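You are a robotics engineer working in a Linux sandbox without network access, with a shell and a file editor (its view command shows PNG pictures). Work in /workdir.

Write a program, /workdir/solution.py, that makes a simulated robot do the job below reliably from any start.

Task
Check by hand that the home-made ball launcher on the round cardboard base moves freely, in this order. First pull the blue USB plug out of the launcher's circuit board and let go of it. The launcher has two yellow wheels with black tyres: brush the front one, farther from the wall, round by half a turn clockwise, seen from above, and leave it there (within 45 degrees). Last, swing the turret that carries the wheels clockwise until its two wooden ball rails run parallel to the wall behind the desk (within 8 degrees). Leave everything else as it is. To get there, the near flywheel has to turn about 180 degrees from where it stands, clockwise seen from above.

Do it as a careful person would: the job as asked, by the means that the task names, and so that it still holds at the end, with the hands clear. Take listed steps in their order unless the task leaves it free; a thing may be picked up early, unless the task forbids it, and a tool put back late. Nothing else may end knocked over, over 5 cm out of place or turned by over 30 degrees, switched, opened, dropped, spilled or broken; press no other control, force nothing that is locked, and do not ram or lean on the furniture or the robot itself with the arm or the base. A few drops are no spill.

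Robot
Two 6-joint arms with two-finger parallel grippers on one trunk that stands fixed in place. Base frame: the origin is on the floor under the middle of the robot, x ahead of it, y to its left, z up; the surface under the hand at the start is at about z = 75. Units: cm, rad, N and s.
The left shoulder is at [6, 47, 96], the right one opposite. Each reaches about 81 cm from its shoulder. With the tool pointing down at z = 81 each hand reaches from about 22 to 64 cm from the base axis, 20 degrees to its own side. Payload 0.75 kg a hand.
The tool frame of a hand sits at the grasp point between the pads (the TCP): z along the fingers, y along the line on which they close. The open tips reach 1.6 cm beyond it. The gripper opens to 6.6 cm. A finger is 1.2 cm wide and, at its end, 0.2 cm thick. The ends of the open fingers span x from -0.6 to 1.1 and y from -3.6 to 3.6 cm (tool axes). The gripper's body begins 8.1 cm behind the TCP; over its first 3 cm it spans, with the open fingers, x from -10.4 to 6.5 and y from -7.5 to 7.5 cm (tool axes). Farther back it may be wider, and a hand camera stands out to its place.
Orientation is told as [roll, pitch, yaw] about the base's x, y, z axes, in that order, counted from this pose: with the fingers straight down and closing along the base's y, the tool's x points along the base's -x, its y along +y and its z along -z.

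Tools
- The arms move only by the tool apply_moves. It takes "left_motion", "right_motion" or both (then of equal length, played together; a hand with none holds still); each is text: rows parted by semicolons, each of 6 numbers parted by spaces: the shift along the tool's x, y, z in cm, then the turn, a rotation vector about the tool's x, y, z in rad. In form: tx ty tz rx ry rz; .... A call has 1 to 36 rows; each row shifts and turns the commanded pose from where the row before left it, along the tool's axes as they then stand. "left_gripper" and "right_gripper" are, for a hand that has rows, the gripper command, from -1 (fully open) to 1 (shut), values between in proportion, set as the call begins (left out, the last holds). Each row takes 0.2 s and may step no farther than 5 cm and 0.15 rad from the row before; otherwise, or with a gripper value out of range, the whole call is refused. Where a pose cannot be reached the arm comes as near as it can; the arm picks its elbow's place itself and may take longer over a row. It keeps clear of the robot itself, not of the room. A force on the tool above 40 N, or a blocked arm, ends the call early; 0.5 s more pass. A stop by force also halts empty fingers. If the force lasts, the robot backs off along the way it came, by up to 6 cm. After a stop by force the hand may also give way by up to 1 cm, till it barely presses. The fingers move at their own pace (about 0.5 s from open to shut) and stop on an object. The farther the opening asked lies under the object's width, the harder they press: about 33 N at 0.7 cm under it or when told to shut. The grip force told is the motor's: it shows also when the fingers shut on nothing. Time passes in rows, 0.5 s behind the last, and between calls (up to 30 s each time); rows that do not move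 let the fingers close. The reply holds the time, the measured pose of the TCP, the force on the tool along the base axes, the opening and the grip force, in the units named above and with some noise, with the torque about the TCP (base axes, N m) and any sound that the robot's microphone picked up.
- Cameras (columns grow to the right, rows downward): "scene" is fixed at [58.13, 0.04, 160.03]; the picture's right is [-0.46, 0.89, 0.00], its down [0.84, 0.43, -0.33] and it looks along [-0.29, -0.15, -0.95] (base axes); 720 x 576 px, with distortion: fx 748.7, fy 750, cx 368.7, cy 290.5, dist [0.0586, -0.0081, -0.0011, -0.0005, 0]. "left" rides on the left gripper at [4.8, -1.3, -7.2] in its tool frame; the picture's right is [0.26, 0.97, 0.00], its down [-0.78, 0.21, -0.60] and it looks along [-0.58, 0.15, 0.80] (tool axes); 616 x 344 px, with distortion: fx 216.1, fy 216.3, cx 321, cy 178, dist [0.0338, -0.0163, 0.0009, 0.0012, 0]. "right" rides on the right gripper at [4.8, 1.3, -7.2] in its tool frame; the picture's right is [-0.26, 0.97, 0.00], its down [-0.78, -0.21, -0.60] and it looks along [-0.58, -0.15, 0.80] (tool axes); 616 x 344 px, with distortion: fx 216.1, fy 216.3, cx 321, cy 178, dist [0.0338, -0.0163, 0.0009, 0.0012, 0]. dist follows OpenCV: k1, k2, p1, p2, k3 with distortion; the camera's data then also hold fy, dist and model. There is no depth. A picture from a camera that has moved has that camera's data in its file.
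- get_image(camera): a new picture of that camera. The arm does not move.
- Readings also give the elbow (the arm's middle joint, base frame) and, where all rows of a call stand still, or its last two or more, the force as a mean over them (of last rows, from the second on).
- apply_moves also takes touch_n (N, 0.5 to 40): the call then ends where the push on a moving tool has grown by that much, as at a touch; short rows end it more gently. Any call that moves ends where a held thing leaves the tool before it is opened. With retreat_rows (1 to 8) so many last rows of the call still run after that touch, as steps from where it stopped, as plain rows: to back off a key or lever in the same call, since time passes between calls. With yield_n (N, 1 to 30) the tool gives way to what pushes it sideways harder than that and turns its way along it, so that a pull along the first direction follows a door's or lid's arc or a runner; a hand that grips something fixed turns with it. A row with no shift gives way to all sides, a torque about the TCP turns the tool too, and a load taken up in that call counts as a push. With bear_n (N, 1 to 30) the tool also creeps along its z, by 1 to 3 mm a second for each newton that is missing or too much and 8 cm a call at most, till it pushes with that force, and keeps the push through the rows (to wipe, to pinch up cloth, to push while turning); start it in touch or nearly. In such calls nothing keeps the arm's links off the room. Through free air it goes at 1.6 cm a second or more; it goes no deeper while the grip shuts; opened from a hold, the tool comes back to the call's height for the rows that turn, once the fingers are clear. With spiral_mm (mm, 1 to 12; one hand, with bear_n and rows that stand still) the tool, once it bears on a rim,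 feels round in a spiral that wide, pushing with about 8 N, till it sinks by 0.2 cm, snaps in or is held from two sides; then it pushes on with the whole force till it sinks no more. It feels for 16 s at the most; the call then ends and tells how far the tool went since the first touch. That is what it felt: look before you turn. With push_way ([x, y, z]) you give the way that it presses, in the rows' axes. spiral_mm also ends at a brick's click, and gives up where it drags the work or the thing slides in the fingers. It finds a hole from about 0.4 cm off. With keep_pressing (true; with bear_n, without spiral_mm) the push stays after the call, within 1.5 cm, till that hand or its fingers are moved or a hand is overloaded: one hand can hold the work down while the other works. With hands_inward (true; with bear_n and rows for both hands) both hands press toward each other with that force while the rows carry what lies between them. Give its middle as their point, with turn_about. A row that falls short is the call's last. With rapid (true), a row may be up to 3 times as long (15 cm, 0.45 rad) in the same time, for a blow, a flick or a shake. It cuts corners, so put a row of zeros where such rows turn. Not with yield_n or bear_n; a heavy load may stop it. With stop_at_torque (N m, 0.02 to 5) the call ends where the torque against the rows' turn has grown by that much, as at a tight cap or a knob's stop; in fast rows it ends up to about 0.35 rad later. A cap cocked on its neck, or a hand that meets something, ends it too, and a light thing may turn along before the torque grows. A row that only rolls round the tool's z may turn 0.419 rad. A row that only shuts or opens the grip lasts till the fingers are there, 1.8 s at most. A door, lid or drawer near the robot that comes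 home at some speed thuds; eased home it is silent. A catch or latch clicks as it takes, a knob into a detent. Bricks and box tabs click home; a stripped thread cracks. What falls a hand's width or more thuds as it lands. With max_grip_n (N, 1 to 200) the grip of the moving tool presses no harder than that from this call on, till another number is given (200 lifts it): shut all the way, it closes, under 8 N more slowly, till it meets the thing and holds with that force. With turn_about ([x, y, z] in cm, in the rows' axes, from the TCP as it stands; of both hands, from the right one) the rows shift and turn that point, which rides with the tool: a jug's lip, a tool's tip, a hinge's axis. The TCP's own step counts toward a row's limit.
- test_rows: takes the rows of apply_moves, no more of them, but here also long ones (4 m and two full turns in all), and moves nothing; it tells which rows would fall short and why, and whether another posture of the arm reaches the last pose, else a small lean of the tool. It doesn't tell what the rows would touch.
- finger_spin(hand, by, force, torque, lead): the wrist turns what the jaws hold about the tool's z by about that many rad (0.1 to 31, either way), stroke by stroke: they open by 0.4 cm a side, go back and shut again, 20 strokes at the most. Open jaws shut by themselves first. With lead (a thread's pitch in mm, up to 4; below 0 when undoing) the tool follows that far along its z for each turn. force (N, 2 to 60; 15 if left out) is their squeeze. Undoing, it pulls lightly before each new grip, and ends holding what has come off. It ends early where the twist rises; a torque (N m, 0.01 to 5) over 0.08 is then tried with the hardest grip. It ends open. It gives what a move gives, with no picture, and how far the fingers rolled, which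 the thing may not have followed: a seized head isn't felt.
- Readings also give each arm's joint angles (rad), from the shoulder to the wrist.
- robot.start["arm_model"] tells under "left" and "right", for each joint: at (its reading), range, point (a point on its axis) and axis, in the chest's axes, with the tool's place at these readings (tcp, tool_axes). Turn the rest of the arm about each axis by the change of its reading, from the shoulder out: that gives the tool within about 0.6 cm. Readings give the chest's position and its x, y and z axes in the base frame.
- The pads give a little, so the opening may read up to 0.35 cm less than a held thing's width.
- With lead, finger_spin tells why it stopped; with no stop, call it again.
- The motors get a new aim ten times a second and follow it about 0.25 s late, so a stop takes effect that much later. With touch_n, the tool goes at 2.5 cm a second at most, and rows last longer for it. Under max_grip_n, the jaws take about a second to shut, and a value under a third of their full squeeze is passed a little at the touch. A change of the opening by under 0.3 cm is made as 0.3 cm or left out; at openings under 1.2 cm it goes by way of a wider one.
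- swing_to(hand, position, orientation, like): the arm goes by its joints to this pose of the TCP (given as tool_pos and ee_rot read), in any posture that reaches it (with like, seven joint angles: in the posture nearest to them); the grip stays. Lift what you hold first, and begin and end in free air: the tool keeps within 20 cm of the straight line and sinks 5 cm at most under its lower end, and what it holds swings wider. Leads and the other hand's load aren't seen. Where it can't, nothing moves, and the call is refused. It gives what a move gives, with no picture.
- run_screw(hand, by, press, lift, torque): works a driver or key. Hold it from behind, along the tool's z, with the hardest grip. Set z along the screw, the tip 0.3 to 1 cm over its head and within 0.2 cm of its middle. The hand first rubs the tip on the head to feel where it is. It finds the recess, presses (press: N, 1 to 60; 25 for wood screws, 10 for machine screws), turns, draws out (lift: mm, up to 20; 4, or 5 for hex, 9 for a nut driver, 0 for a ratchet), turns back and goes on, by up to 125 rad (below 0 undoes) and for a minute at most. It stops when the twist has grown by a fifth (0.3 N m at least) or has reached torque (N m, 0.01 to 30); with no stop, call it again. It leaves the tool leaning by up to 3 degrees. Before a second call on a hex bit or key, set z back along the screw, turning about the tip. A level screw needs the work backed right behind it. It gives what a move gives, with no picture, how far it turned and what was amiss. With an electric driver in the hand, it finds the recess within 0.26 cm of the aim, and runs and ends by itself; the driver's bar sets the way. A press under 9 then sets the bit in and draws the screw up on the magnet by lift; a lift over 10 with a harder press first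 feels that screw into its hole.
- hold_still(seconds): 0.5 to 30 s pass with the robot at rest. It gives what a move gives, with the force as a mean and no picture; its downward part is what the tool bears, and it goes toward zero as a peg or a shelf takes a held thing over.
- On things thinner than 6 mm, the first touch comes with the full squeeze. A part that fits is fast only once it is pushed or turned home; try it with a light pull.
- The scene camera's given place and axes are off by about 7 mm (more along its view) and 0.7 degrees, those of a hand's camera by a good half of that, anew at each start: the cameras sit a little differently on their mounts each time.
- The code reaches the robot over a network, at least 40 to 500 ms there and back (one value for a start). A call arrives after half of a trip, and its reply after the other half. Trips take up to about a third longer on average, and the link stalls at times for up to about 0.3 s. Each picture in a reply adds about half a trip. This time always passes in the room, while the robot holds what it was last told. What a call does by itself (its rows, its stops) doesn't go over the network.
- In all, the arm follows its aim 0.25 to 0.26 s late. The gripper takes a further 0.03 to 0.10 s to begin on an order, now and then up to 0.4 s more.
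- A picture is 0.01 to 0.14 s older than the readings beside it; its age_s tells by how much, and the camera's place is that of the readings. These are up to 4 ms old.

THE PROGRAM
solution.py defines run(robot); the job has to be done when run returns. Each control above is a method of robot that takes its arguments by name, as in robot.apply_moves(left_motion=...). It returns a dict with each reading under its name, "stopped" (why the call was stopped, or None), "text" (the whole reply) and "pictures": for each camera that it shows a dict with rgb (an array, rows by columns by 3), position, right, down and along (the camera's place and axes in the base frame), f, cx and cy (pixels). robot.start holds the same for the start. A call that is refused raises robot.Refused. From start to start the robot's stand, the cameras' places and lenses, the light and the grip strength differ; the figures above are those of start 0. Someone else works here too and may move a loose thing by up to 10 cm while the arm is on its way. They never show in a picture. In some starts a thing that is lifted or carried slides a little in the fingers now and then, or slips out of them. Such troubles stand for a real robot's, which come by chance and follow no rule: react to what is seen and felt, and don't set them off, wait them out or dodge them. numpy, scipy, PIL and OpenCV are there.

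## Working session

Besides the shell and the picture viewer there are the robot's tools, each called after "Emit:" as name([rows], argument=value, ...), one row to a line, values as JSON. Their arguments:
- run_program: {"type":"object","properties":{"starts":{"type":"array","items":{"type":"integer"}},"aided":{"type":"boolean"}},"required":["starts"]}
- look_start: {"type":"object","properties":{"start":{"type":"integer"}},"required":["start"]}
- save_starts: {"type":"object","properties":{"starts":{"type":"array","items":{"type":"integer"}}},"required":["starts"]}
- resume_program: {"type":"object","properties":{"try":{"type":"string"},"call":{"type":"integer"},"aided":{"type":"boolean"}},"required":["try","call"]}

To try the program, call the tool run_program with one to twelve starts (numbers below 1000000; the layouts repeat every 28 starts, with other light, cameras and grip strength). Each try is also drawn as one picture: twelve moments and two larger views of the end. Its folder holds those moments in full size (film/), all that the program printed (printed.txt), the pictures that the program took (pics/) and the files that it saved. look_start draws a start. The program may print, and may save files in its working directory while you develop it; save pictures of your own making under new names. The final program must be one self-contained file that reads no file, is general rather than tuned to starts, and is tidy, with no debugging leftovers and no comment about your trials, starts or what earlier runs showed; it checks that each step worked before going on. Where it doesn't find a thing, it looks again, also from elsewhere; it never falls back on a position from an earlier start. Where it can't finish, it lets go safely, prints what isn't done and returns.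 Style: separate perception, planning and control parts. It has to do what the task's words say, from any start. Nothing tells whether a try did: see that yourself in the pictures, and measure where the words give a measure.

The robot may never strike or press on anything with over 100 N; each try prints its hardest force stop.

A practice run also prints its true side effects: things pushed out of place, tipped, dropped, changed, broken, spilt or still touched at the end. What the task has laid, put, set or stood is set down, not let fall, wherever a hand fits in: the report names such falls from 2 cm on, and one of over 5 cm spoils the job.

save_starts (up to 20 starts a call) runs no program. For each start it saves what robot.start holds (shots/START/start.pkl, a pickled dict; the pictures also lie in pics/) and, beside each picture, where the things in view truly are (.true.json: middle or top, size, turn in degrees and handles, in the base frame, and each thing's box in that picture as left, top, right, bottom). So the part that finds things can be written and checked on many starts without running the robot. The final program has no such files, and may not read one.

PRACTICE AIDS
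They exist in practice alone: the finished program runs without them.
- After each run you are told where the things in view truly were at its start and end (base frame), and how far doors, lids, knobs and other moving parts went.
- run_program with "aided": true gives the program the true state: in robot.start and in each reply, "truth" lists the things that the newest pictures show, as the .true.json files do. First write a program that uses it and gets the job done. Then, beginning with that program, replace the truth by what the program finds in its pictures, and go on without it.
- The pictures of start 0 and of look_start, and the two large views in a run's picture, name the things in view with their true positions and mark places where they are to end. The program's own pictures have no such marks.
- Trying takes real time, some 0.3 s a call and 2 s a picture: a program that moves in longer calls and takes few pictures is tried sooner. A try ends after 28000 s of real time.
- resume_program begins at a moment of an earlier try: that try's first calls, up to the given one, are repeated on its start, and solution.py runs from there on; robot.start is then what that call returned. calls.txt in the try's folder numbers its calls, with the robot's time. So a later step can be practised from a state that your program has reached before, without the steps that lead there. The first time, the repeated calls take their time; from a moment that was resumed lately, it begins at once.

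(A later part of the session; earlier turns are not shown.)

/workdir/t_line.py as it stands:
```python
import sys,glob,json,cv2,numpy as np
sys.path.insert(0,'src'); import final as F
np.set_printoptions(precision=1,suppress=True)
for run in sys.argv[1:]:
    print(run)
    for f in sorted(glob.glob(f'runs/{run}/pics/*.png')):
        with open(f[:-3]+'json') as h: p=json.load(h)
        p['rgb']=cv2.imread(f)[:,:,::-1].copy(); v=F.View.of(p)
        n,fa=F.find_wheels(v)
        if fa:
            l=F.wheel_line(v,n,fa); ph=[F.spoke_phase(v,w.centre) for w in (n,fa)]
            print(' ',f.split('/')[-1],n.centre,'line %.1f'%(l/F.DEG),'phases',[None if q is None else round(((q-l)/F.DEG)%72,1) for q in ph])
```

View /workdir/v/a.png

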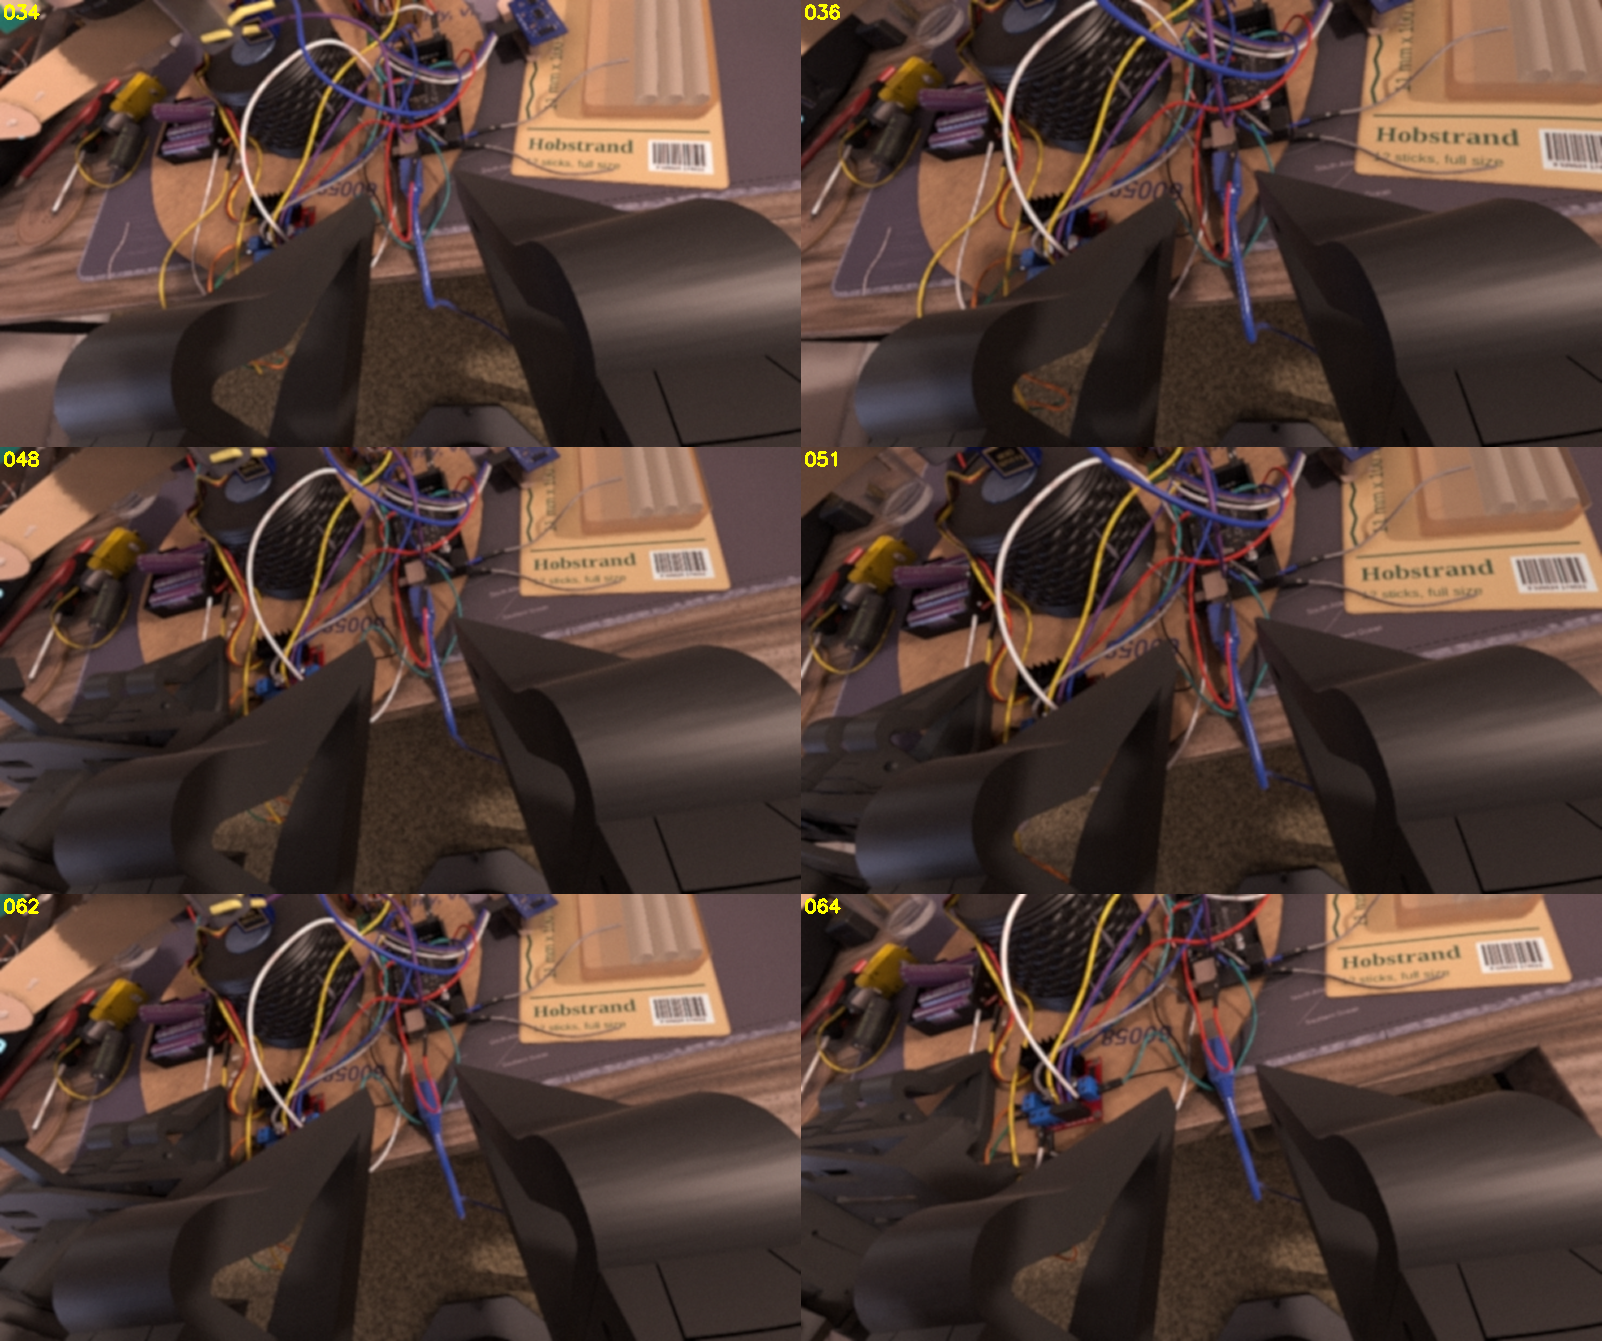

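Emit:
run_program(starts=[28,29,30,31,32,33,4034,52035,136036,370037,641038,999039])

```text
start 28: the program ran to its end; ended at 204 s after 116 calls; force stops 0; side effects: none; picture: runs/030_start28/film.png
truly, at the start (base frame, cm): usb plug middle [45.3, -5.9, 76.7], turned -90.0 degrees; near flywheel middle [48.1, 0.1, 90.0], turned to -0.0 degrees (shut 0.0, open 360.0); launcher turret middle [49.3, 12.1, 97.4], turned to 20.0 degrees (shut 0.0, open 30.0); jumper wire middle [46.5, -5.7, 83.3]; jumper wire middle [37.3, 7.7, 74.6]; jumper wire middle [47.9, -0.2, 81.0]; jumper wire middle [42.9, 6.5, 76.6]; jumper wire middle [47.0, -6.9, 83.2]; jumper wire middle [37.0, 8.6, 74.1]; jumper wire middle [42.5, 10.1, 75.9]; far flywheel middle [58.0, 3.6, 90.2], turned to -0.0 degrees (shut 0.0, open 360.0); jumper wire middle [41.8, 12.7, 75.2]; jumper wire middle [44.2, -5.0, 77.6]; jumper wire middle [43.6, -1.9, 75.8]; jumper wire middle [43.4, -4.9, 76.3]; AA battery middle [52.4, 13.8, 76.6], turned -92.0 degrees
truly, at the end (base frame, cm): usb plug middle [42.1, -5.6, 76.3], turned -89.0 degrees; near flywheel middle [47.5, 2.2, 90.0], turned to -175.9 degrees (shut 0.0, open 360.0); launcher turret middle [52.5, 13.2, 97.4], turned to 1.7 degrees (shut 0.0, open 30.0); jumper wire middle [45.6, -4.5, 83.3]; jumper wire middle [46.3, -6.0, 82.8]; jumper wire middle [37.4, 8.7, 75.5]; jumper wire middle [41.8, 12.7, 75.2]; jumper wire middle [42.5, 10.0, 75.9]; string of hot glue middle [44.2, 21.3, 75.3], turned -90.0 degrees; jumper wire middle [36.9, 8.7, 74.1]; jumper wire middle [42.8, 7.2, 76.8]; jumper wire middle [44.1, -5.3, 77.5]; jumper wire middle [45.1, -14.3, 75.5]; jumper wire middle [43.3, -4.9, 76.2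]; jumper wire middle [47.8, -0.2, 81.0]; jumper wire middle [49.4, -16.1, 76.2]
truly, parts that move: near flywheel turns from 0 (shut) to 360 (open) degrees: -0 at the start, -175.9 to 0.4 on the way, -175.9 at the end; launcher turret turns from 0 (shut) to 30 (open) degrees: 20 at the start, 1.7 to 21.6 on the way, 1.7 at the end; far flywheel turns from 0 (shut) to 360 (open) degrees: -0 at the start, -0 to -0 on the way, -0 at the end
Done: the plug is out, the wheel has turned by 175 degrees and the rails lie 1 degrees off the wall's line.

start 29: the program ran to its end; ended at 225 s after 116 calls; force stops 0; side effects: none; picture: runs/030_start29/film.png
truly, at the start (base frame, cm): usb plug middle [50.3, -5.9, 76.7], turned -90.0 degrees; near flywheel middle [53.1, 0.1, 90.0], turned to -0.0 degrees (shut 0.0, open 360.0); launcher turret middle [54.3, 12.1, 97.4], turned to 20.0 degrees (shut 0.0, open 30.0); jumper wire middle [51.5, -5.7, 83.3]; jumper wire middle [52.0, -6.9, 83.2]; jumper wire middle [49.2, -5.0, 77.6]; jumper wire middle [42.3, 7.7, 74.6]; jumper wire middle [42.0, 8.6, 74.1]; jumper wire middle [48.4, -4.9, 76.3]; jumper wire middle [50.2, -14.2, 75.5]; jumper wire middle [47.9, 6.5, 76.6]; jumper wire middle [52.9, -0.2, 81.0]; jumper wire middle [47.5, 10.1, 75.9]; jumper wire middle [48.6, -1.9, 75.8]; jumper wire middle [46.8, 12.7, 75.2]; jumper wire middle [54.6, -16.1, 76.2]
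truly, at the end (base frame, cm): usb plug middle [47.3, -6.1, 76.2], turned -95.0 degrees; near flywheel middle [52.5, 2.2, 90.0], turned to -171.1 degrees (shut 0.0, open 360.0); launcher turret middle [57.5, 13.2, 97.4], turned to 1.3 degrees (shut 0.0, open 30.0); jumper wire middle [50.6, -4.5, 83.3]; jumper wire middle [51.3, -6.0, 82.8]; jumper wire middle [46.8, 12.8, 75.2]; jumper wire middle [47.4, 10.0, 75.9]; jumper wire middle [42.1, 7.5, 74.7]; jumper wire middle [49.1, -5.4, 77.5]; jumper wire middle [41.9, 8.6, 74.0]; jumper wire middle [49.8, -14.1, 75.5]; jumper wire middle [47.8, 6.5, 76.6]; jumper wire middle [48.3, -4.8, 76.3]; jumper wire middle [52.8, -0.2, 81.0]; jumper wire middle [54.4, -16.1, 76.2]; jumper wire middle [48.5, -1.9, 75.8]
truly, parts that move: near flywheel turns from 0 (shut) to 360 (open) degrees: -0 at the start, -171.1 to 1.5 on the way, -171.1 at the end; launcher turret turns from 0 (shut) to 30 (open) degrees: 20 at the start, 1.3 to 20.8 on the way, 1.3 at the end; far flywheel turns from 0 (shut) to 360 (open) degrees: -0 at the start, -0 to -0 on the way, 0 at the end
Done: the plug is out, the wheel has turned by 170 degrees and the rails lie 1 degrees off the wall's line.

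start 30: the program ran to its end; ended at 202 s after 121 calls; force stops 0; side effects: none; picture: runs/030_start30/film.png
truly, at the start (base frame, cm): usb plug middle [50.3, -0.9, 76.7], turned -90.0 degrees; near flywheel middle [53.1, 5.1, 90.0], turned to -0.0 degrees (shut 0.0, open 360.0); launcher turret middle [54.3, 17.1, 97.4], turned to 20.0 degrees (shut 0.0, open 30.0); jumper wire middle [42.3, 12.7, 74.6]; jumper wire middle [42.0, 13.6, 74.1]; jumper wire middle [47.9, 11.5, 76.6]; jumper wire middle [47.5, 15.1, 75.9]; jumper wire middle [46.8, 17.7, 75.2]; jumper wire middle [51.5, -0.6, 83.3]; jumper wire middle [52.9, 4.8, 81.0]; jumper wire middle [52.0, -1.9, 83.2]; jumper wire middle [48.6, 3.1, 75.8]; jumper wire middle [49.2, 0.0, 77.6]; string of hot glue middle [49.2, 26.3, 75.3], turned -90.0 degrees; far flywheel middle [63.0, 8.7, 90.2], turned to -0.0 degrees (shut 0.0, open 360.0); jumper wire middle [48.4, 0.1, 76.3]
truly, at the end (base frame, cm): usb plug middle [47.4, -1.0, 76.3], turned -94.0 degrees; near flywheel middle [52.5, 7.0, 90.0], turned to -94.2 degrees (shut 0.0, open 360.0); launcher turret middle [57.1, 18.1, 97.4], turned to 3.4 degrees (shut 0.0, open 30.0); jumper wire middle [50.6, 0.4, 83.3]; jumper wire middle [51.3, -1.1, 82.9]; jumper wire middle [46.8, 17.7, 75.2]; jumper wire middle [47.4, 15.1, 75.9]; string of hot glue middle [49.2, 26.3, 75.3], turned -90.0 degrees; jumper wire middle [42.0, 12.4, 74.9]; jumper wire middle [41.9, 13.6, 74.0]; jumper wire middle [49.0, -0.3, 77.5]; jumper wire middle [50.1, -9.2, 75.5]; jumper wire middle [47.8, 11.5, 76.6]; jumper wire middle [48.3, 0.2, 76.2]; jumper wire middle [52.8, 4.8, 81.0]; jumper wire middle [54.4, -11.1, 76.2]
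truly, parts that move: near flywheel turns from 0 (shut) to 360 (open) degrees: -0 at the start, -94.5 to 16.6 on the way, -94.2 at the end; launcher turret turns from 0 (shut) to 30 (open) degrees: 20 at the start, 3.4 to 20.2 on the way, 3.4 at the end; far flywheel turns from 0 (shut) to 360 (open) degrees: -0 at the start, -0 to 1.4 on the way, 1.4 at the end
Done: the plug is out, the wheel has turned by 165 degrees and the rails lie 1 degrees off the wall's line.

start 31: the program ran to its end; ended at 183 s after 114 calls; force stops 0; side effects: none; picture: runs/030_start31/film.png
truly, at the start (base frame, cm): usb plug middle [45.3, -5.9, 76.7], turned -90.0 degrees; near flywheel middle [48.1, 0.1, 90.0], turned to -0.0 degrees (shut 0.0, open 360.0); launcher turret middle [49.3, 12.1, 97.4], turned to 20.0 degrees (shut 0.0, open 30.0); jumper wire middle [46.5, -5.7, 83.3]; jumper wire middle [47.9, -0.2, 81.0]; jumper wire middle [42.9, 6.5, 76.6]; far flywheel middle [58.0, 3.6, 90.2], turned to -0.0 degrees (shut 0.0, open 360.0); jumper wire middle [47.0, -6.9, 83.2]; jumper wire middle [42.5, 10.1, 75.9]; jumper wire middle [37.3, 7.7, 74.6]; jumper wire middle [37.0, 8.6, 74.1]; jumper wire middle [41.8, 12.7, 75.2]; jumper wire middle [44.2, -5.0, 77.6]; jumper wire middle [43.6, -1.9, 75.8]; jumper wire middle [43.4, -4.9, 76.3]; AA battery middle [52.4, 13.8, 76.6], turned -92.0 degrees
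truly, at the end (base frame, cm): usb plug middle [42.3, -6.1, 76.2], turned -93.0 degrees; near flywheel middle [47.5, 2.1, 90.0], turned to -169.3 degrees (shut 0.0, open 360.0); launcher turret middle [52.3, 13.2, 97.4], turned to 2.9 degrees (shut 0.0, open 30.0); jumper wire middle [45.6, -4.6, 83.3]; jumper wire middle [46.2, -6.0, 82.8]; jumper wire middle [37.0, 8.4, 75.8]; jumper wire middle [41.8, 12.7, 75.2]; jumper wire middle [42.4, 10.1, 75.9]; jumper wire middle [36.9, 8.5, 74.0]; string of hot glue middle [44.2, 21.3, 75.3], turned -90.0 degrees; jumper wire middle [42.8, 7.2, 76.9]; jumper wire middle [44.0, -5.4, 77.5]; jumper wire middle [45.0, -14.2, 75.5]; jumper wire middle [43.3, -4.8, 76.3]; jumper wire middle [47.8, -0.2, 81.0]; jumper wire middle [49.3, -16.1, 76.2]
truly, parts that move: near flywheel turns from 0 (shut) to 360 (open) degrees: -0 at the start, -169.3 to 1.3 on the way, -169.3 at the end; launcher turret turns from 0 (shut) to 30 (open) degrees: 20 at the start, 2.9 to 21.7 on the way, 2.9 at the end; far flywheel turns from 0 (shut) to 360 (open) degrees: -0 at the start, -0.3 to -0 on the way, -0.3 at the end
Done: the plug is out, the wheel has turned by 169 degrees and the rails lie 1 degrees off the wall's line.

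start 32: the program ran to its end; ended at 186 s after 121 calls; force stops 0; side effects: none; picture: runs/030_start32/film.png
truly, at the start (base frame, cm): usb plug middle [50.3, -5.9, 76.7], turned -90.0 degrees; near flywheel middle [53.1, 0.1, 90.0], turned to -0.0 degrees (shut 0.0, open 360.0); launcher turret middle [54.3, 12.1, 97.4], turned to 20.0 degrees (shut 0.0, open 30.0); jumper wire middle [51.5, -5.7, 83.3]; jumper wire middle [52.0, -6.9, 83.2]; jumper wire middle [49.2, -5.0, 77.6]; jumper wire middle [50.2, -14.2, 75.5]; jumper wire middle [42.3, 7.7, 74.6]; jumper wire middle [48.4, -4.9, 76.3]; jumper wire middle [42.0, 8.6, 74.1]; jumper wire middle [52.9, -0.2, 81.0]; jumper wire middle [47.9, 6.5, 76.6]; jumper wire middle [47.5, 10.1, 75.9]; jumper wire middle [46.8, 12.7, 75.2]; jumper wire middle [54.6, -16.1, 76.2]; jumper wire middle [48.6, -1.9, 75.8]
truly, at the end (base frame, cm): usb plug middle [47.2, -6.0, 76.2], turned -93.0 degrees; near flywheel middle [52.3, 2.4, 90.0], turned to -172.3 degrees (shut 0.0, open 360.0); launcher turret middle [57.5, 13.3, 97.4], turned to 1.2 degrees (shut 0.0, open 30.0); jumper wire middle [50.4, -4.3, 83.3]; jumper wire middle [51.1, -5.9, 82.8]; jumper wire middle [42.0, 8.6, 75.5]; jumper wire middle [46.7, 12.7, 75.2]; jumper wire middle [47.4, 10.2, 75.9]; string of hot glue middle [49.2, 21.3, 75.3], turned -90.0 degrees; jumper wire middle [47.7, 7.2, 76.8]; jumper wire middle [41.8, 8.5, 74.1]; jumper wire middle [48.8, -5.2, 77.5]; jumper wire middle [49.8, -14.1, 75.5]; jumper wire middle [48.1, -4.8, 76.3]; jumper wire middle [52.6, -0.1, 81.0]; jumper wire middle [54.1, -16.0, 76.2]
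truly, parts that move: near flywheel turns from 0 (shut) to 360 (open) degrees: -0 at the start, -172.5 to 2.4 on the way, -172.3 at the end; launcher turret turns from 0 (shut) to 30 (open) degrees: 20 at the start, 1.2 to 20.1 on the way, 1.2 at the end; far flywheel turns from 0 (shut) to 360 (open) degrees: -0 at the start, -0 to 0.1 on the way, 0.1 at the end
Done: the plug is out, the wheel has turned by 172 degrees and the rails lie 1 degrees off the wall's line.

start 33: the program ran to its end; ended at 238 s after 130 calls; force stops 0; side effects: none; picture: runs/030_start33/film.png
truly, at the start (base frame, cm): usb plug middle [50.3, -0.9, 76.7], turned -90.0 degrees; near flywheel middle [53.1, 5.1, 90.0], turned to -0.0 degrees (shut 0.0, open 360.0); launcher turret middle [54.3, 17.1, 97.4], turned to 20.0 degrees (shut 0.0, open 30.0); jumper wire middle [52.0, -1.9, 83.2]; jumper wire middle [51.5, -0.6, 83.3]; jumper wire middle [50.2, -9.2, 75.5]; jumper wire middle [42.3, 12.7, 74.6]; jumper wire middle [52.9, 4.8, 81.0]; jumper wire middle [47.9, 11.5, 76.6]; jumper wire middle [42.0, 13.6, 74.1]; hot glue stick middle [56.8, -18.8, 76.3], turned -16.0 degrees; jumper wire middle [54.6, -11.0, 76.2]; jumper wire middle [47.5, 15.1, 75.9]; hot glue stick middle [57.1, -17.7, 76.3], turned -16.0 degrees; hot glue stick middle [57.4, -16.5, 76.3], turned -16.0 degrees; jumper wire middle [46.8, 17.7, 75.2]
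truly, at the end (base frame, cm): usb plug middle [47.6, -1.2, 76.3], turned -94.0 degrees; near flywheel middle [52.5, 7.2, 90.0], turned to -168.8 degrees (shut 0.0, open 360.0); launcher turret middle [57.4, 18.3, 97.4], turned to 2.2 degrees (shut 0.0, open 30.0); jumper wire middle [50.7, 0.5, 83.3]; jumper wire middle [51.4, -1.0, 82.8]; jumper wire middle [46.8, 17.7, 75.2]; string of hot glue middle [49.2, 26.3, 75.3], turned -90.0 degrees; jumper wire middle [47.5, 15.1, 75.9]; jumper wire middle [42.2, 12.4, 75.0]; jumper wire middle [42.0, 13.7, 74.0]; jumper wire middle [49.1, -0.2, 77.5]; jumper wire middle [50.2, -9.2, 75.5]; jumper wire middle [47.9, 11.7, 76.6]; jumper wire middle [48.5, 0.2, 76.3]; jumper wire middle [52.9, 4.8, 81.0]; jumper wire middle [54.5, -11.0, 76.2]
truly, parts that move: near flywheel turns from 0 (shut) to 360 (open) degrees: -0 at the start, -168.9 to 4.4 on the way, -168.8 at the end; launcher turret turns from 0 (shut) to 30 (open) degrees: 20 at the start, 2.2 to 24.2 on the way, 2.2 at the end; far flywheel turns from 0 (shut) to 360 (open) degrees: -0 at the start, -0.5 to -0 on the way, -0.4 at the end
Done: the plug is out, the wheel has turned by 168 degrees and the rails lie 1 degrees off the wall's line.

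start 4034: the program ran to its end; ended at 199 s after 123 calls; force stops 0; side effects: none; picture: runs/030_start4034/film.png
truly, at the start (base frame, cm): usb plug middle [50.3, -0.9, 76.7], turned -90.0 degrees; near flywheel middle [53.1, 5.1, 90.0], turned to -0.0 degrees (shut 0.0, open 360.0); launcher turret middle [54.3, 17.1, 97.4], turned to 20.0 degrees (shut 0.0, open 30.0); jumper wire middle [42.3, 12.7, 74.6]; jumper wire middle [42.0, 13.6, 74.1]; jumper wire middle [47.9, 11.5, 76.6]; jumper wire middle [47.5, 15.1, 75.9]; jumper wire middle [51.5, -0.7, 83.3]; jumper wire middle [52.0, -1.9, 83.2]; jumper wire middle [46.8, 17.7, 75.2]; jumper wire middle [52.9, 4.8, 81.0]; far flywheel middle [63.0, 8.6, 90.2], turned to -0.0 degrees (shut 0.0, open 360.0); jumper wire middle [50.2, -9.2, 75.5]; jumper wire middle [48.6, 3.1, 75.8]; jumper wire middle [49.2, 0.0, 77.6]; jumper wire middle [48.4, 0.1, 76.3]
truly, at the end (base frame, cm): usb plug middle [47.4, -1.0, 76.3], turned -93.0 degrees; near flywheel middle [52.6, 7.1, 90.0], turned to -170.7 degrees (shut 0.0, open 360.0); launcher turret middle [57.3, 18.2, 97.4], turned to 2.5 degrees (shut 0.0, open 30.0); jumper wire middle [50.7, 0.4, 83.3]; jumper wire middle [51.4, -1.1, 82.8]; jumper wire middle [46.8, 17.7, 75.2]; jumper wire middle [42.1, 12.1, 75.1]; jumper wire middle [47.5, 15.0, 75.9]; string of hot glue middle [49.2, 26.3, 75.3], turned -90.0 degrees; jumper wire middle [42.0, 13.5, 74.0]; jumper wire middle [49.2, -0.3, 77.5]; jumper wire middle [47.9, 11.6, 76.6]; jumper wire middle [50.2, -9.2, 75.5]; jumper wire middle [48.4, 0.2, 76.3]; jumper wire middle [52.9, 4.8, 81.0]; jumper wire middle [54.6, -11.1, 76.2]
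truly, parts that move: near flywheel turns from 0 (shut) to 360 (open) degrees: -0 at the start, -170.8 to -0 on the way, -170.7 at the end; launcher turret turns from 0 (shut) to 30 (open) degrees: 20 at the start, 2.5 to 20.3 on the way, 2.5 at the end; far flywheel turns from 0 (shut) to 360 (open) degrees: -0 at the start, -0.1 to -0 on the way, -0 at the end
Done: the plug is out, the wheel has turned by 170 degrees and the rails lie 1 degrees off the wall's line.

start 52035: the program ran to its end; ended at 244 s after 128 calls; force stops 0; side effects: none; picture: runs/030_start52035/film.png
truly, at the start (base frame, cm): usb plug middle [50.3, -0.9, 76.7], turned -90.0 degrees; near flywheel middle [53.1, 5.1, 90.0], turned to -0.0 degrees (shut 0.0, open 360.0); launcher turret middle [54.3, 17.1, 97.4], turned to 20.0 degrees (shut 0.0, open 30.0); jumper wire middle [52.0, -1.9, 83.2]; jumper wire middle [51.5, -0.6, 83.3]; jumper wire middle [42.3, 12.7, 74.6]; jumper wire middle [42.0, 13.6, 74.1]; jumper wire middle [47.9, 11.5, 76.6]; jumper wire middle [52.9, 4.8, 81.0]; jumper wire middle [47.5, 15.1, 75.9]; jumper wire middle [46.8, 17.7, 75.2]; jumper wire middle [49.2, 0.0, 77.6]; jumper wire middle [50.2, -9.2, 75.5]; jumper wire middle [48.6, 3.1, 75.8]; jumper wire middle [48.4, 0.1, 76.3]; far flywheel middle [63.0, 8.7, 90.2], turned to -0.0 degrees (shut 0.0, open 360.0)
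truly, at the end (base frame, cm): usb plug middle [47.4, -1.1, 76.3], turned -96.0 degrees; near flywheel middle [52.5, 7.2, 90.0], turned to -172.8 degrees (shut 0.0, open 360.0); launcher turret middle [57.5, 18.2, 97.4], turned to 1.8 degrees (shut 0.0, open 30.0); jumper wire middle [50.6, 0.5, 83.3]; jumper wire middle [51.3, -1.0, 82.8]; jumper wire middle [46.8, 17.8, 75.2]; jumper wire middle [47.5, 15.1, 75.9]; string of hot glue middle [49.2, 26.3, 75.3], turned -90.0 degrees; jumper wire middle [42.2, 12.6, 74.6]; jumper wire middle [42.0, 13.6, 74.0]; jumper wire middle [49.1, -0.3, 77.5]; jumper wire middle [50.1, -9.2, 75.5]; jumper wire middle [47.8, 11.5, 76.6]; jumper wire middle [48.3, 0.2, 76.3]; jumper wire middle [52.8, 4.8, 81.0]; jumper wire middle [54.4, -11.1, 76.2]
truly, parts that move: near flywheel turns from 0 (shut) to 360 (open) degrees: -0 at the start, -172.8 to -0 on the way, -172.8 at the end; launcher turret turns from 0 (shut) to 30 (open) degrees: 20 at the start, 1.8 to 21.3 on the way, 1.8 at the end; far flywheel turns from 0 (shut) to 360 (open) degrees: -0 at the start, -0.1 to -0 on the way, -0.1 at the end
Done: the plug is out, the wheel has turned by 172 degrees and the rails lie 1 degrees off the wall's line.

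start 136036: the program ran to its end; ended at 227 s after 124 calls; force stops 0; side effects: none; picture: runs/030_start136036/film.png
truly, at the start (base frame, cm): usb plug middle [50.3, -5.9, 76.7], turned -90.0 degrees; near flywheel middle [53.1, 0.1, 90.0], turned to -0.0 degrees (shut 0.0, open 360.0); launcher turret middle [54.3, 12.1, 97.4], turned to 20.0 degrees (shut 0.0, open 30.0); jumper wire middle [42.3, 7.7, 74.6]; jumper wire middle [47.9, 6.5, 76.6]; jumper wire middle [42.0, 8.6, 74.1]; jumper wire middle [47.5, 10.1, 75.9]; jumper wire middle [51.5, -5.7, 83.3]; jumper wire middle [52.9, -0.2, 81.0]; jumper wire middle [46.8, 12.7, 75.2]; jumper wire middle [52.0, -6.9, 83.2]; far flywheel middle [63.0, 3.6, 90.2], turned to -0.0 degrees (shut 0.0, open 360.0); jumper wire middle [48.6, -1.9, 75.8]; jumper wire middle [49.2, -5.0, 77.6]; jumper wire middle [48.4, -4.9, 76.3]; AA battery middle [57.4, 13.8, 76.6], turned -92.0 degrees
truly, at the end (base frame, cm): usb plug middle [47.3, -6.0, 76.3], turned -95.0 degrees; near flywheel middle [52.5, 2.1, 90.0], turned to -166.9 degrees (shut 0.0, open 360.0); launcher turret middle [57.3, 13.2, 97.4], turned to 2.6 degrees (shut 0.0, open 30.0); jumper wire middle [50.7, -4.6, 83.3]; jumper wire middle [51.3, -6.0, 82.8]; jumper wire middle [46.9, 12.9, 75.3]; jumper wire middle [47.5, 10.1, 75.9]; string of hot glue middle [49.2, 21.3, 75.3], turned -90.0 degrees; jumper wire middle [42.1, 7.6, 74.7]; jumper wire middle [42.0, 8.6, 74.0]; jumper wire middle [47.8, 6.4, 76.6]; jumper wire middle [49.1, -5.4, 77.5]; jumper wire middle [50.1, -14.2, 75.5]; jumper wire middle [48.4, -4.9, 76.2]; jumper wire middle [52.8, -0.2, 81.0]; jumper wire middle [54.5, -16.1, 76.2]
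truly, parts that move: near flywheel turns from 0 (shut) to 360 (open) degrees: -0 at the start, -166.9 to 1.1 on the way, -166.9 at the end; launcher turret turns from 0 (shut) to 30 (open) degrees: 20 at the start, 2.6 to 20 on the way, 2.6 at the end; far flywheel turns from 0 (shut) to 360 (open) degrees: -0 at the start, -0.1 to -0 on the way, -0.1 at the end
Done: the plug is out, the wheel has turned by 167 degrees and the rails lie 1 degrees off the wall's line.

start 370037: the program ran to its end; ended at 240 s after 130 calls; force stops 0; side effects: none; picture: runs/030_start370037/film.png
truly, at the start (base frame, cm): usb plug middle [50.3, -0.9, 76.7], turned -90.0 degrees; near flywheel middle [53.1, 5.1, 90.0], turned to -0.0 degrees (shut 0.0, open 360.0); launcher turret middle [54.3, 17.1, 97.4], turned to 20.0 degrees (shut 0.0, open 30.0); jumper wire middle [47.5, 15.1, 75.9]; jumper wire middle [47.9, 11.5, 76.6]; jumper wire middle [46.8, 17.7, 75.2]; jumper wire middle [42.3, 12.7, 74.6]; jumper wire middle [42.0, 13.6, 74.1]; jumper wire middle [52.9, 4.8, 81.0]; jumper wire middle [51.5, -0.6, 83.3]; jumper wire middle [52.0, -1.9, 83.2]; far flywheel middle [63.0, 8.7, 90.2], turned to -0.0 degrees (shut 0.0, open 360.0); string of hot glue middle [49.2, 26.3, 75.3], turned -90.0 degrees; AA battery middle [57.4, 18.8, 76.6], turned -92.0 degrees; jumper wire middle [48.6, 3.1, 75.8]; jumper wire middle [49.2, 0.0, 77.6]
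truly, at the end (base frame, cm): usb plug middle [46.9, -0.7, 76.3], turned -89.0 degrees; near flywheel middle [52.3, 7.1, 90.0], turned to -174.7 degrees (shut 0.0, open 360.0); launcher turret middle [57.3, 18.1, 97.4], turned to 2.0 degrees (shut 0.0, open 30.0); jumper wire middle [50.4, 0.4, 83.3]; jumper wire middle [51.1, -1.1, 82.8]; jumper wire middle [46.7, 17.7, 75.2]; jumper wire middle [42.0, 12.0, 75.1]; jumper wire middle [47.3, 15.0, 75.9]; jumper wire middle [41.8, 13.6, 74.0]; string of hot glue middle [49.2, 26.3, 75.3], turned -90.0 degrees; jumper wire middle [47.7, 11.4, 76.6]; jumper wire middle [48.9, -0.3, 77.5]; jumper wire middle [49.9, -9.3, 75.5]; jumper wire middle [48.1, 0.1, 76.2]; jumper wire middle [52.6, 4.7, 81.0]; jumper wire middle [54.2, -11.2, 76.2]
truly, parts that move: near flywheel turns from 0 (shut) to 360 (open) degrees: -0 at the start, -174.7 to -0 on the way, -174.7 at the end; launcher turret turns from 0 (shut) to 30 (open) degrees: 20 at the start, 2 to 21.3 on the way, 2 at the end; far flywheel turns from 0 (shut) to 360 (open) degrees: -0 at the start, -0 to 0.2 on the way, 0 at the end
Done: the plug is out, the wheel has turned by 174 degrees and the rails lie 1 degrees off the wall's line.

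start 641038: the program ran to its end; ended at 233 s after 114 calls; force stops 0; side effects: none; picture: runs/030_start641038/film.png
truly, at the start (base frame, cm): usb plug middle [45.3, -5.9, 76.7], turned -90.0 degrees; near flywheel middle [48.1, 0.1, 90.0], turned to -0.0 degrees (shut 0.0, open 360.0); launcher turret middle [49.3, 12.1, 97.4], turned to 20.0 degrees (shut 0.0, open 30.0); jumper wire middle [47.0, -6.9, 83.2]; jumper wire middle [46.5, -5.7, 83.3]; jumper wire middle [45.2, -14.2, 75.5]; jumper wire middle [44.2, -5.0, 77.6]; jumper wire middle [49.6, -16.1, 76.2]; jumper wire middle [43.4, -4.9, 76.3]; jumper wire middle [47.9, -0.2, 81.0]; hot glue stick middle [52.1, -22.7, 76.3], turned -16.0 degrees; hot glue stick middle [52.4, -21.5, 76.3], turned -16.0 degrees; hot glue stick middle [51.8, -23.9, 76.3], turned -16.0 degrees; sensor lead middle [52.9, -8.6, 77.9]; sensor lead middle [53.2, -8.6, 78.0]; sensor lead middle [53.4, -8.6, 78.0]
truly, at the end (base frame, cm): usb plug middle [42.3, -6.2, 76.3], turned -97.0 degrees; near flywheel middle [47.5, 2.1, 90.0], turned to -170.6 degrees (shut 0.0, open 360.0); launcher turret middle [52.4, 13.1, 97.4], turned to 2.7 degrees (shut 0.0, open 30.0); jumper wire middle [45.6, -4.5, 83.3]; jumper wire middle [46.2, -6.0, 82.8]; jumper wire middle [41.8, 12.7, 75.2]; jumper wire middle [37.0, 7.1, 75.1]; jumper wire middle [42.5, 10.1, 75.9]; string of hot glue middle [44.2, 21.3, 75.3], turned -90.0 degrees; jumper wire middle [37.0, 8.7, 74.1]; jumper wire middle [42.8, 6.7, 76.6]; jumper wire middle [44.0, -5.3, 77.5]; jumper wire middle [45.0, -14.2, 75.5]; jumper wire middle [43.3, -4.7, 76.3]; jumper wire middle [47.8, -0.2, 81.0]; jumper wire middle [43.5, -1.8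, 75.8]
truly, parts that move: near flywheel turns from 0 (shut) to 360 (open) degrees: -0 at the start, -170.6 to 0.1 on the way, -170.6 at the end; launcher turret turns from 0 (shut) to 30 (open) degrees: 20 at the start, 1.5 to 21.8 on the way, 2.7 at the end; far flywheel turns from 0 (shut) to 360 (open) degrees: -0 at the start, -1.1 to -0 on the way, -1.1 at the end
Done: the plug is out, the wheel has turned by 169 degrees and the rails lie 2 degrees off the wall's line.

start 999039: the program ran to its end; ended at 220 s after 123 calls; force stops 0; side effects: none; picture: runs/030_start999039/film.png
truly, at the start (base frame, cm): usb plug middle [50.3, -0.9, 76.7], turned -90.0 degrees; near flywheel middle [53.1, 5.1, 90.0], turned to -0.0 degrees (shut 0.0, open 360.0); launcher turret middle [54.3, 17.1, 97.4], turned to 20.0 degrees (shut 0.0, open 30.0); jumper wire middle [42.3, 12.7, 74.6]; jumper wire middle [42.0, 13.6, 74.1]; jumper wire middle [47.9, 11.5, 76.6]; jumper wire middle [47.5, 15.1, 75.9]; jumper wire middle [46.8, 17.7, 75.2]; jumper wire middle [51.5, -0.6, 83.3]; jumper wire middle [52.9, 4.8, 81.0]; far flywheel middle [63.0, 8.7, 90.2], turned to -0.0 degrees (shut 0.0, open 360.0); jumper wire middle [52.0, -1.9, 83.2]; jumper wire middle [48.6, 3.1, 75.8]; jumper wire middle [49.2, 0.0, 77.6]; jumper wire middle [48.4, 0.1, 76.3]; AA battery middle [57.4, 18.8, 76.6], turned -92.0 degrees
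truly, at the end (base frame, cm): usb plug middle [47.5, -1.2, 76.3], turned -93.0 degrees; near flywheel middle [52.4, 7.2, 90.0], turned to -168.0 degrees (shut 0.0, open 360.0); launcher turret middle [57.4, 18.2, 97.4], turned to 2.0 degrees (shut 0.0, open 30.0); jumper wire middle [50.6, 0.5, 83.3]; jumper wire middle [51.3, -1.0, 82.8]; jumper wire middle [46.8, 17.9, 75.2]; string of hot glue middle [49.2, 26.3, 75.3], turned -90.0 degrees; jumper wire middle [47.4, 15.1, 75.9]; jumper wire middle [42.1, 12.5, 74.9]; jumper wire middle [49.0, -0.4, 77.5]; jumper wire middle [41.9, 13.6, 74.0]; jumper wire middle [50.0, -9.2, 75.5]; jumper wire middle [47.8, 11.5, 76.6]; jumper wire middle [48.3, 0.0, 76.3]; jumper wire middle [52.8, 4.8, 81.0]; jumper wire middle [54.4, -11.1, 76.2]
truly, parts that move: near flywheel turns from 0 (shut) to 360 (open) degrees: -0 at the start, -168 to -0 on the way, -168 at the end; launcher turret turns from 0 (shut) to 30 (open) degrees: 20 at the start, 2 to 20.3 on the way, 2 at the end; far flywheel turns from 0 (shut) to 360 (open) degrees: -0 at the start, -0.8 to -0 on the way, -0.8 at the end
Done: the plug is out, the wheel has turned by 167 degrees and the rails lie 1 degrees off the wall's line.
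```

```bash
cd /workdir && python t_line.py 030_start30 030_start33 2>&1 | sed 's/np.float64//g' | head -60; ls runs/030_start30/film; sed -n 52,90p runs/030_start30/calls.txt | tr '\n' ';'
```

```text
030_start30
  000_scene.png [53.6  4.9 91.1] line 19.5 phases [(33.9), (58.9)]
  007_scene.png [53.6  4.9 91.1] line 19.5 phases [(33.9), (58.9)]
  008_scene.png [53.6  4.9 91.1] line 19.5 phases [(33.9), (58.9)]
  013_left.png [52.5  4.8 92. ] line 18.4 phases [(34.2), (58.8)]
  015_left.png [52.4  4.5 91.5] line 18.4 phases [(33.7), (58.8)]
  017_left.png [52.5  4.5 91.5] line 18.6 phases [(33.9), (58.2)]
  020_scene.png [53.6  4.9 91.1] line 19.5 phases [(33.9), (58.9)]
  022_right.png [50.6  6.5 91.4] line 22.1 phases [(32.0), (55.1)]
  025_right.png [51.5  6.8 92.4] line 22.0 phases [(32.9), (57.0)]
  027_right.png [51.4  6.9 91.7] line 22.0 phases [(33.2), (57.2)]
  029_right.png [51.3  6.6 91.7] line 22.2 phases [(31.4), (56.2)]
  032_scene.png [53.6  4.9 91.1] line 19.5 phases [(33.9), (58.9)]
  045_scene.png [53.6  4.9 91.1] line 19.5 phases [(33.9), (58.8)]
  076_right.png [51.2  6.6 91.8] line 22.1 phases [(31.3), (57.0)]
  080_left.png [52.5  4.5 91.5] line 18.5 phases [(33.7), (58.1)]
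  090_left.png [52.4  4.9 91.5] line 14.9 phases [(50.5), (59.5)]
  102_left.png [52.4  4.8 91.5] line 15.6 phases [(15.7), (59.5)]
  111_left.png [52.5  4.6 91.5] line 17.3 phases [(59.0), (59.9)]
  121_left.png [52.4  4.7 91.5] line 16.5 phases [(33.1), (59.3)]
  130_left.png [52.4  4.7 91.5] line 16.4 phases [(11.7), (59.9)]
  134_right.png [51.1  6.8 91.8] line 20.1 phases [(9.3), (58.1)]
  145_right.png [50.6  8.5 91.8] line 5.2 phases [(10.1), (58.5)]
030_start33
  000_left.png [52.8  4.6 92.6] line 21.5 phases [(34.8), None]
  000_scene.png [53.5  5.2 90.9] line 19.4 phases [(34.7), (59.0)]
  007_scene.png [53.5  5.2 90.8] line 19.5 phases [(34.8), (58.9)]
  008_scene.png [53.5  5.2 90.9] line 19.5 phases [(34.7), (58.9)]
  013_left.png [52.1  3.7 91.5] line 19.9 phases [(33.7), (59.1)]
  015_left.png [52.2  4.  90.4] line 20.1 phases [(33.9), (59.1)]
  018_left.png [52.4  4.  90.6] line 19.9 phases [(33.8), (59.5)]
  020_scene.png [53.5  5.2 90.9] line 19.5 phases [(34.7), (58.9)]
  022_right.png [53.5  4.3 90.2] line 18.1 phases [(32.3), (58.7)]
  025_right.png [52.7  4.9 90. ] line 19.0 phases [(33.4), (58.1)]
  027_right.png [53.3  4.7 89.8] line 19.0 phases [(33.0), (58.7)]
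  030_right.png [53.3  4.8 90. ] line 18.5 phases [(32.3), (57.8)]
  032_scene.png [53.5  5.2 90.9] line 19.5 phases [(34.7), (58.9)]
  042_scene.png [53.5  5.2 90.9] line 19.5 phases [(34.7), (58.9)]
  075_right.png [53.3  4.8 90.1] line 18.4 phases [(31.6), (57.0)]
  079_left.png [52.4  4.1 90.6] line 20.0 phases [(33.9), (58.7)]
  089_left.png [52.4  4.1 90.6] line 20.0 phases [(11.5), (59.7)]
  099_left.png [52.4  4.  90.6] line 20.5 phases [(54.3), (59.0)]
  111_left.png [52.3  4.1 90.6] line 19.5 phases [(21.0), (59.1)]
  122_left.png [52.3  4.2 90.6] line 18.8 phases [(60.0), (59.5)]
  131_left.png [52.2  4.5 90.6] line 16.4 phases [(26.9), (59.4)]
  140_left.png [52.3  4.1 90.7] line 19.4 phases [(9.2), (58.5)]
  144_right.png [53.2  4.9 90. ] line 17.9 phases [(7.4), (57.0)]
  156_right.png [52.6  6.9 90. ] line 0.2 phases [(8.4), (57.9)]
00_0s.png
01_21s.png
02_35s.png
03_41s.png
04_54s.png
05_70s.png
06_88s.png
07_108s.png
08_129s.png
09_144s.png
10_173s.png
11_202s.png
52 86.3 s apply_moves;53 88.1 s apply_moves;54 89.4 s apply_moves;55 89.5 s get_image;56 91.4 s apply_moves;57 91.5 s get_image;58 93.4 s apply_moves;59 97.7 s apply_moves;60 100.5 s apply_moves;61 102.4 s apply_moves;62 102.5 s get_image;63 105.4 s apply_moves;64 108.1 s apply_moves;65 108.2 s get_image;66 110.8 s apply_moves;67 112.0 s apply_moves;68 113.5 s apply_moves;69 115.4 s apply_moves;70 117.8 s apply_moves;71 119.3 s apply_moves;72 121.7 s apply_moves;73 121.9 s get_image;74 124.5 s apply_moves;75 125.9 s apply_moves;76 126.9 s apply_moves;77 128.0 s apply_moves;78 129.0 s apply_moves;79 130.8 s apply_moves;80 133.1 s apply_moves;81 134.5 s apply_moves;82 136.9 s apply_moves;83 137.1 s get_image;84 139.6 s apply_moves;85 141.1 s apply_moves;86 142.4 s apply_moves;87 144.2 s apply_moves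;88 146.7 s apply_moves;89 148.1 s apply_moves;90 150.4 s apply_moves;
```

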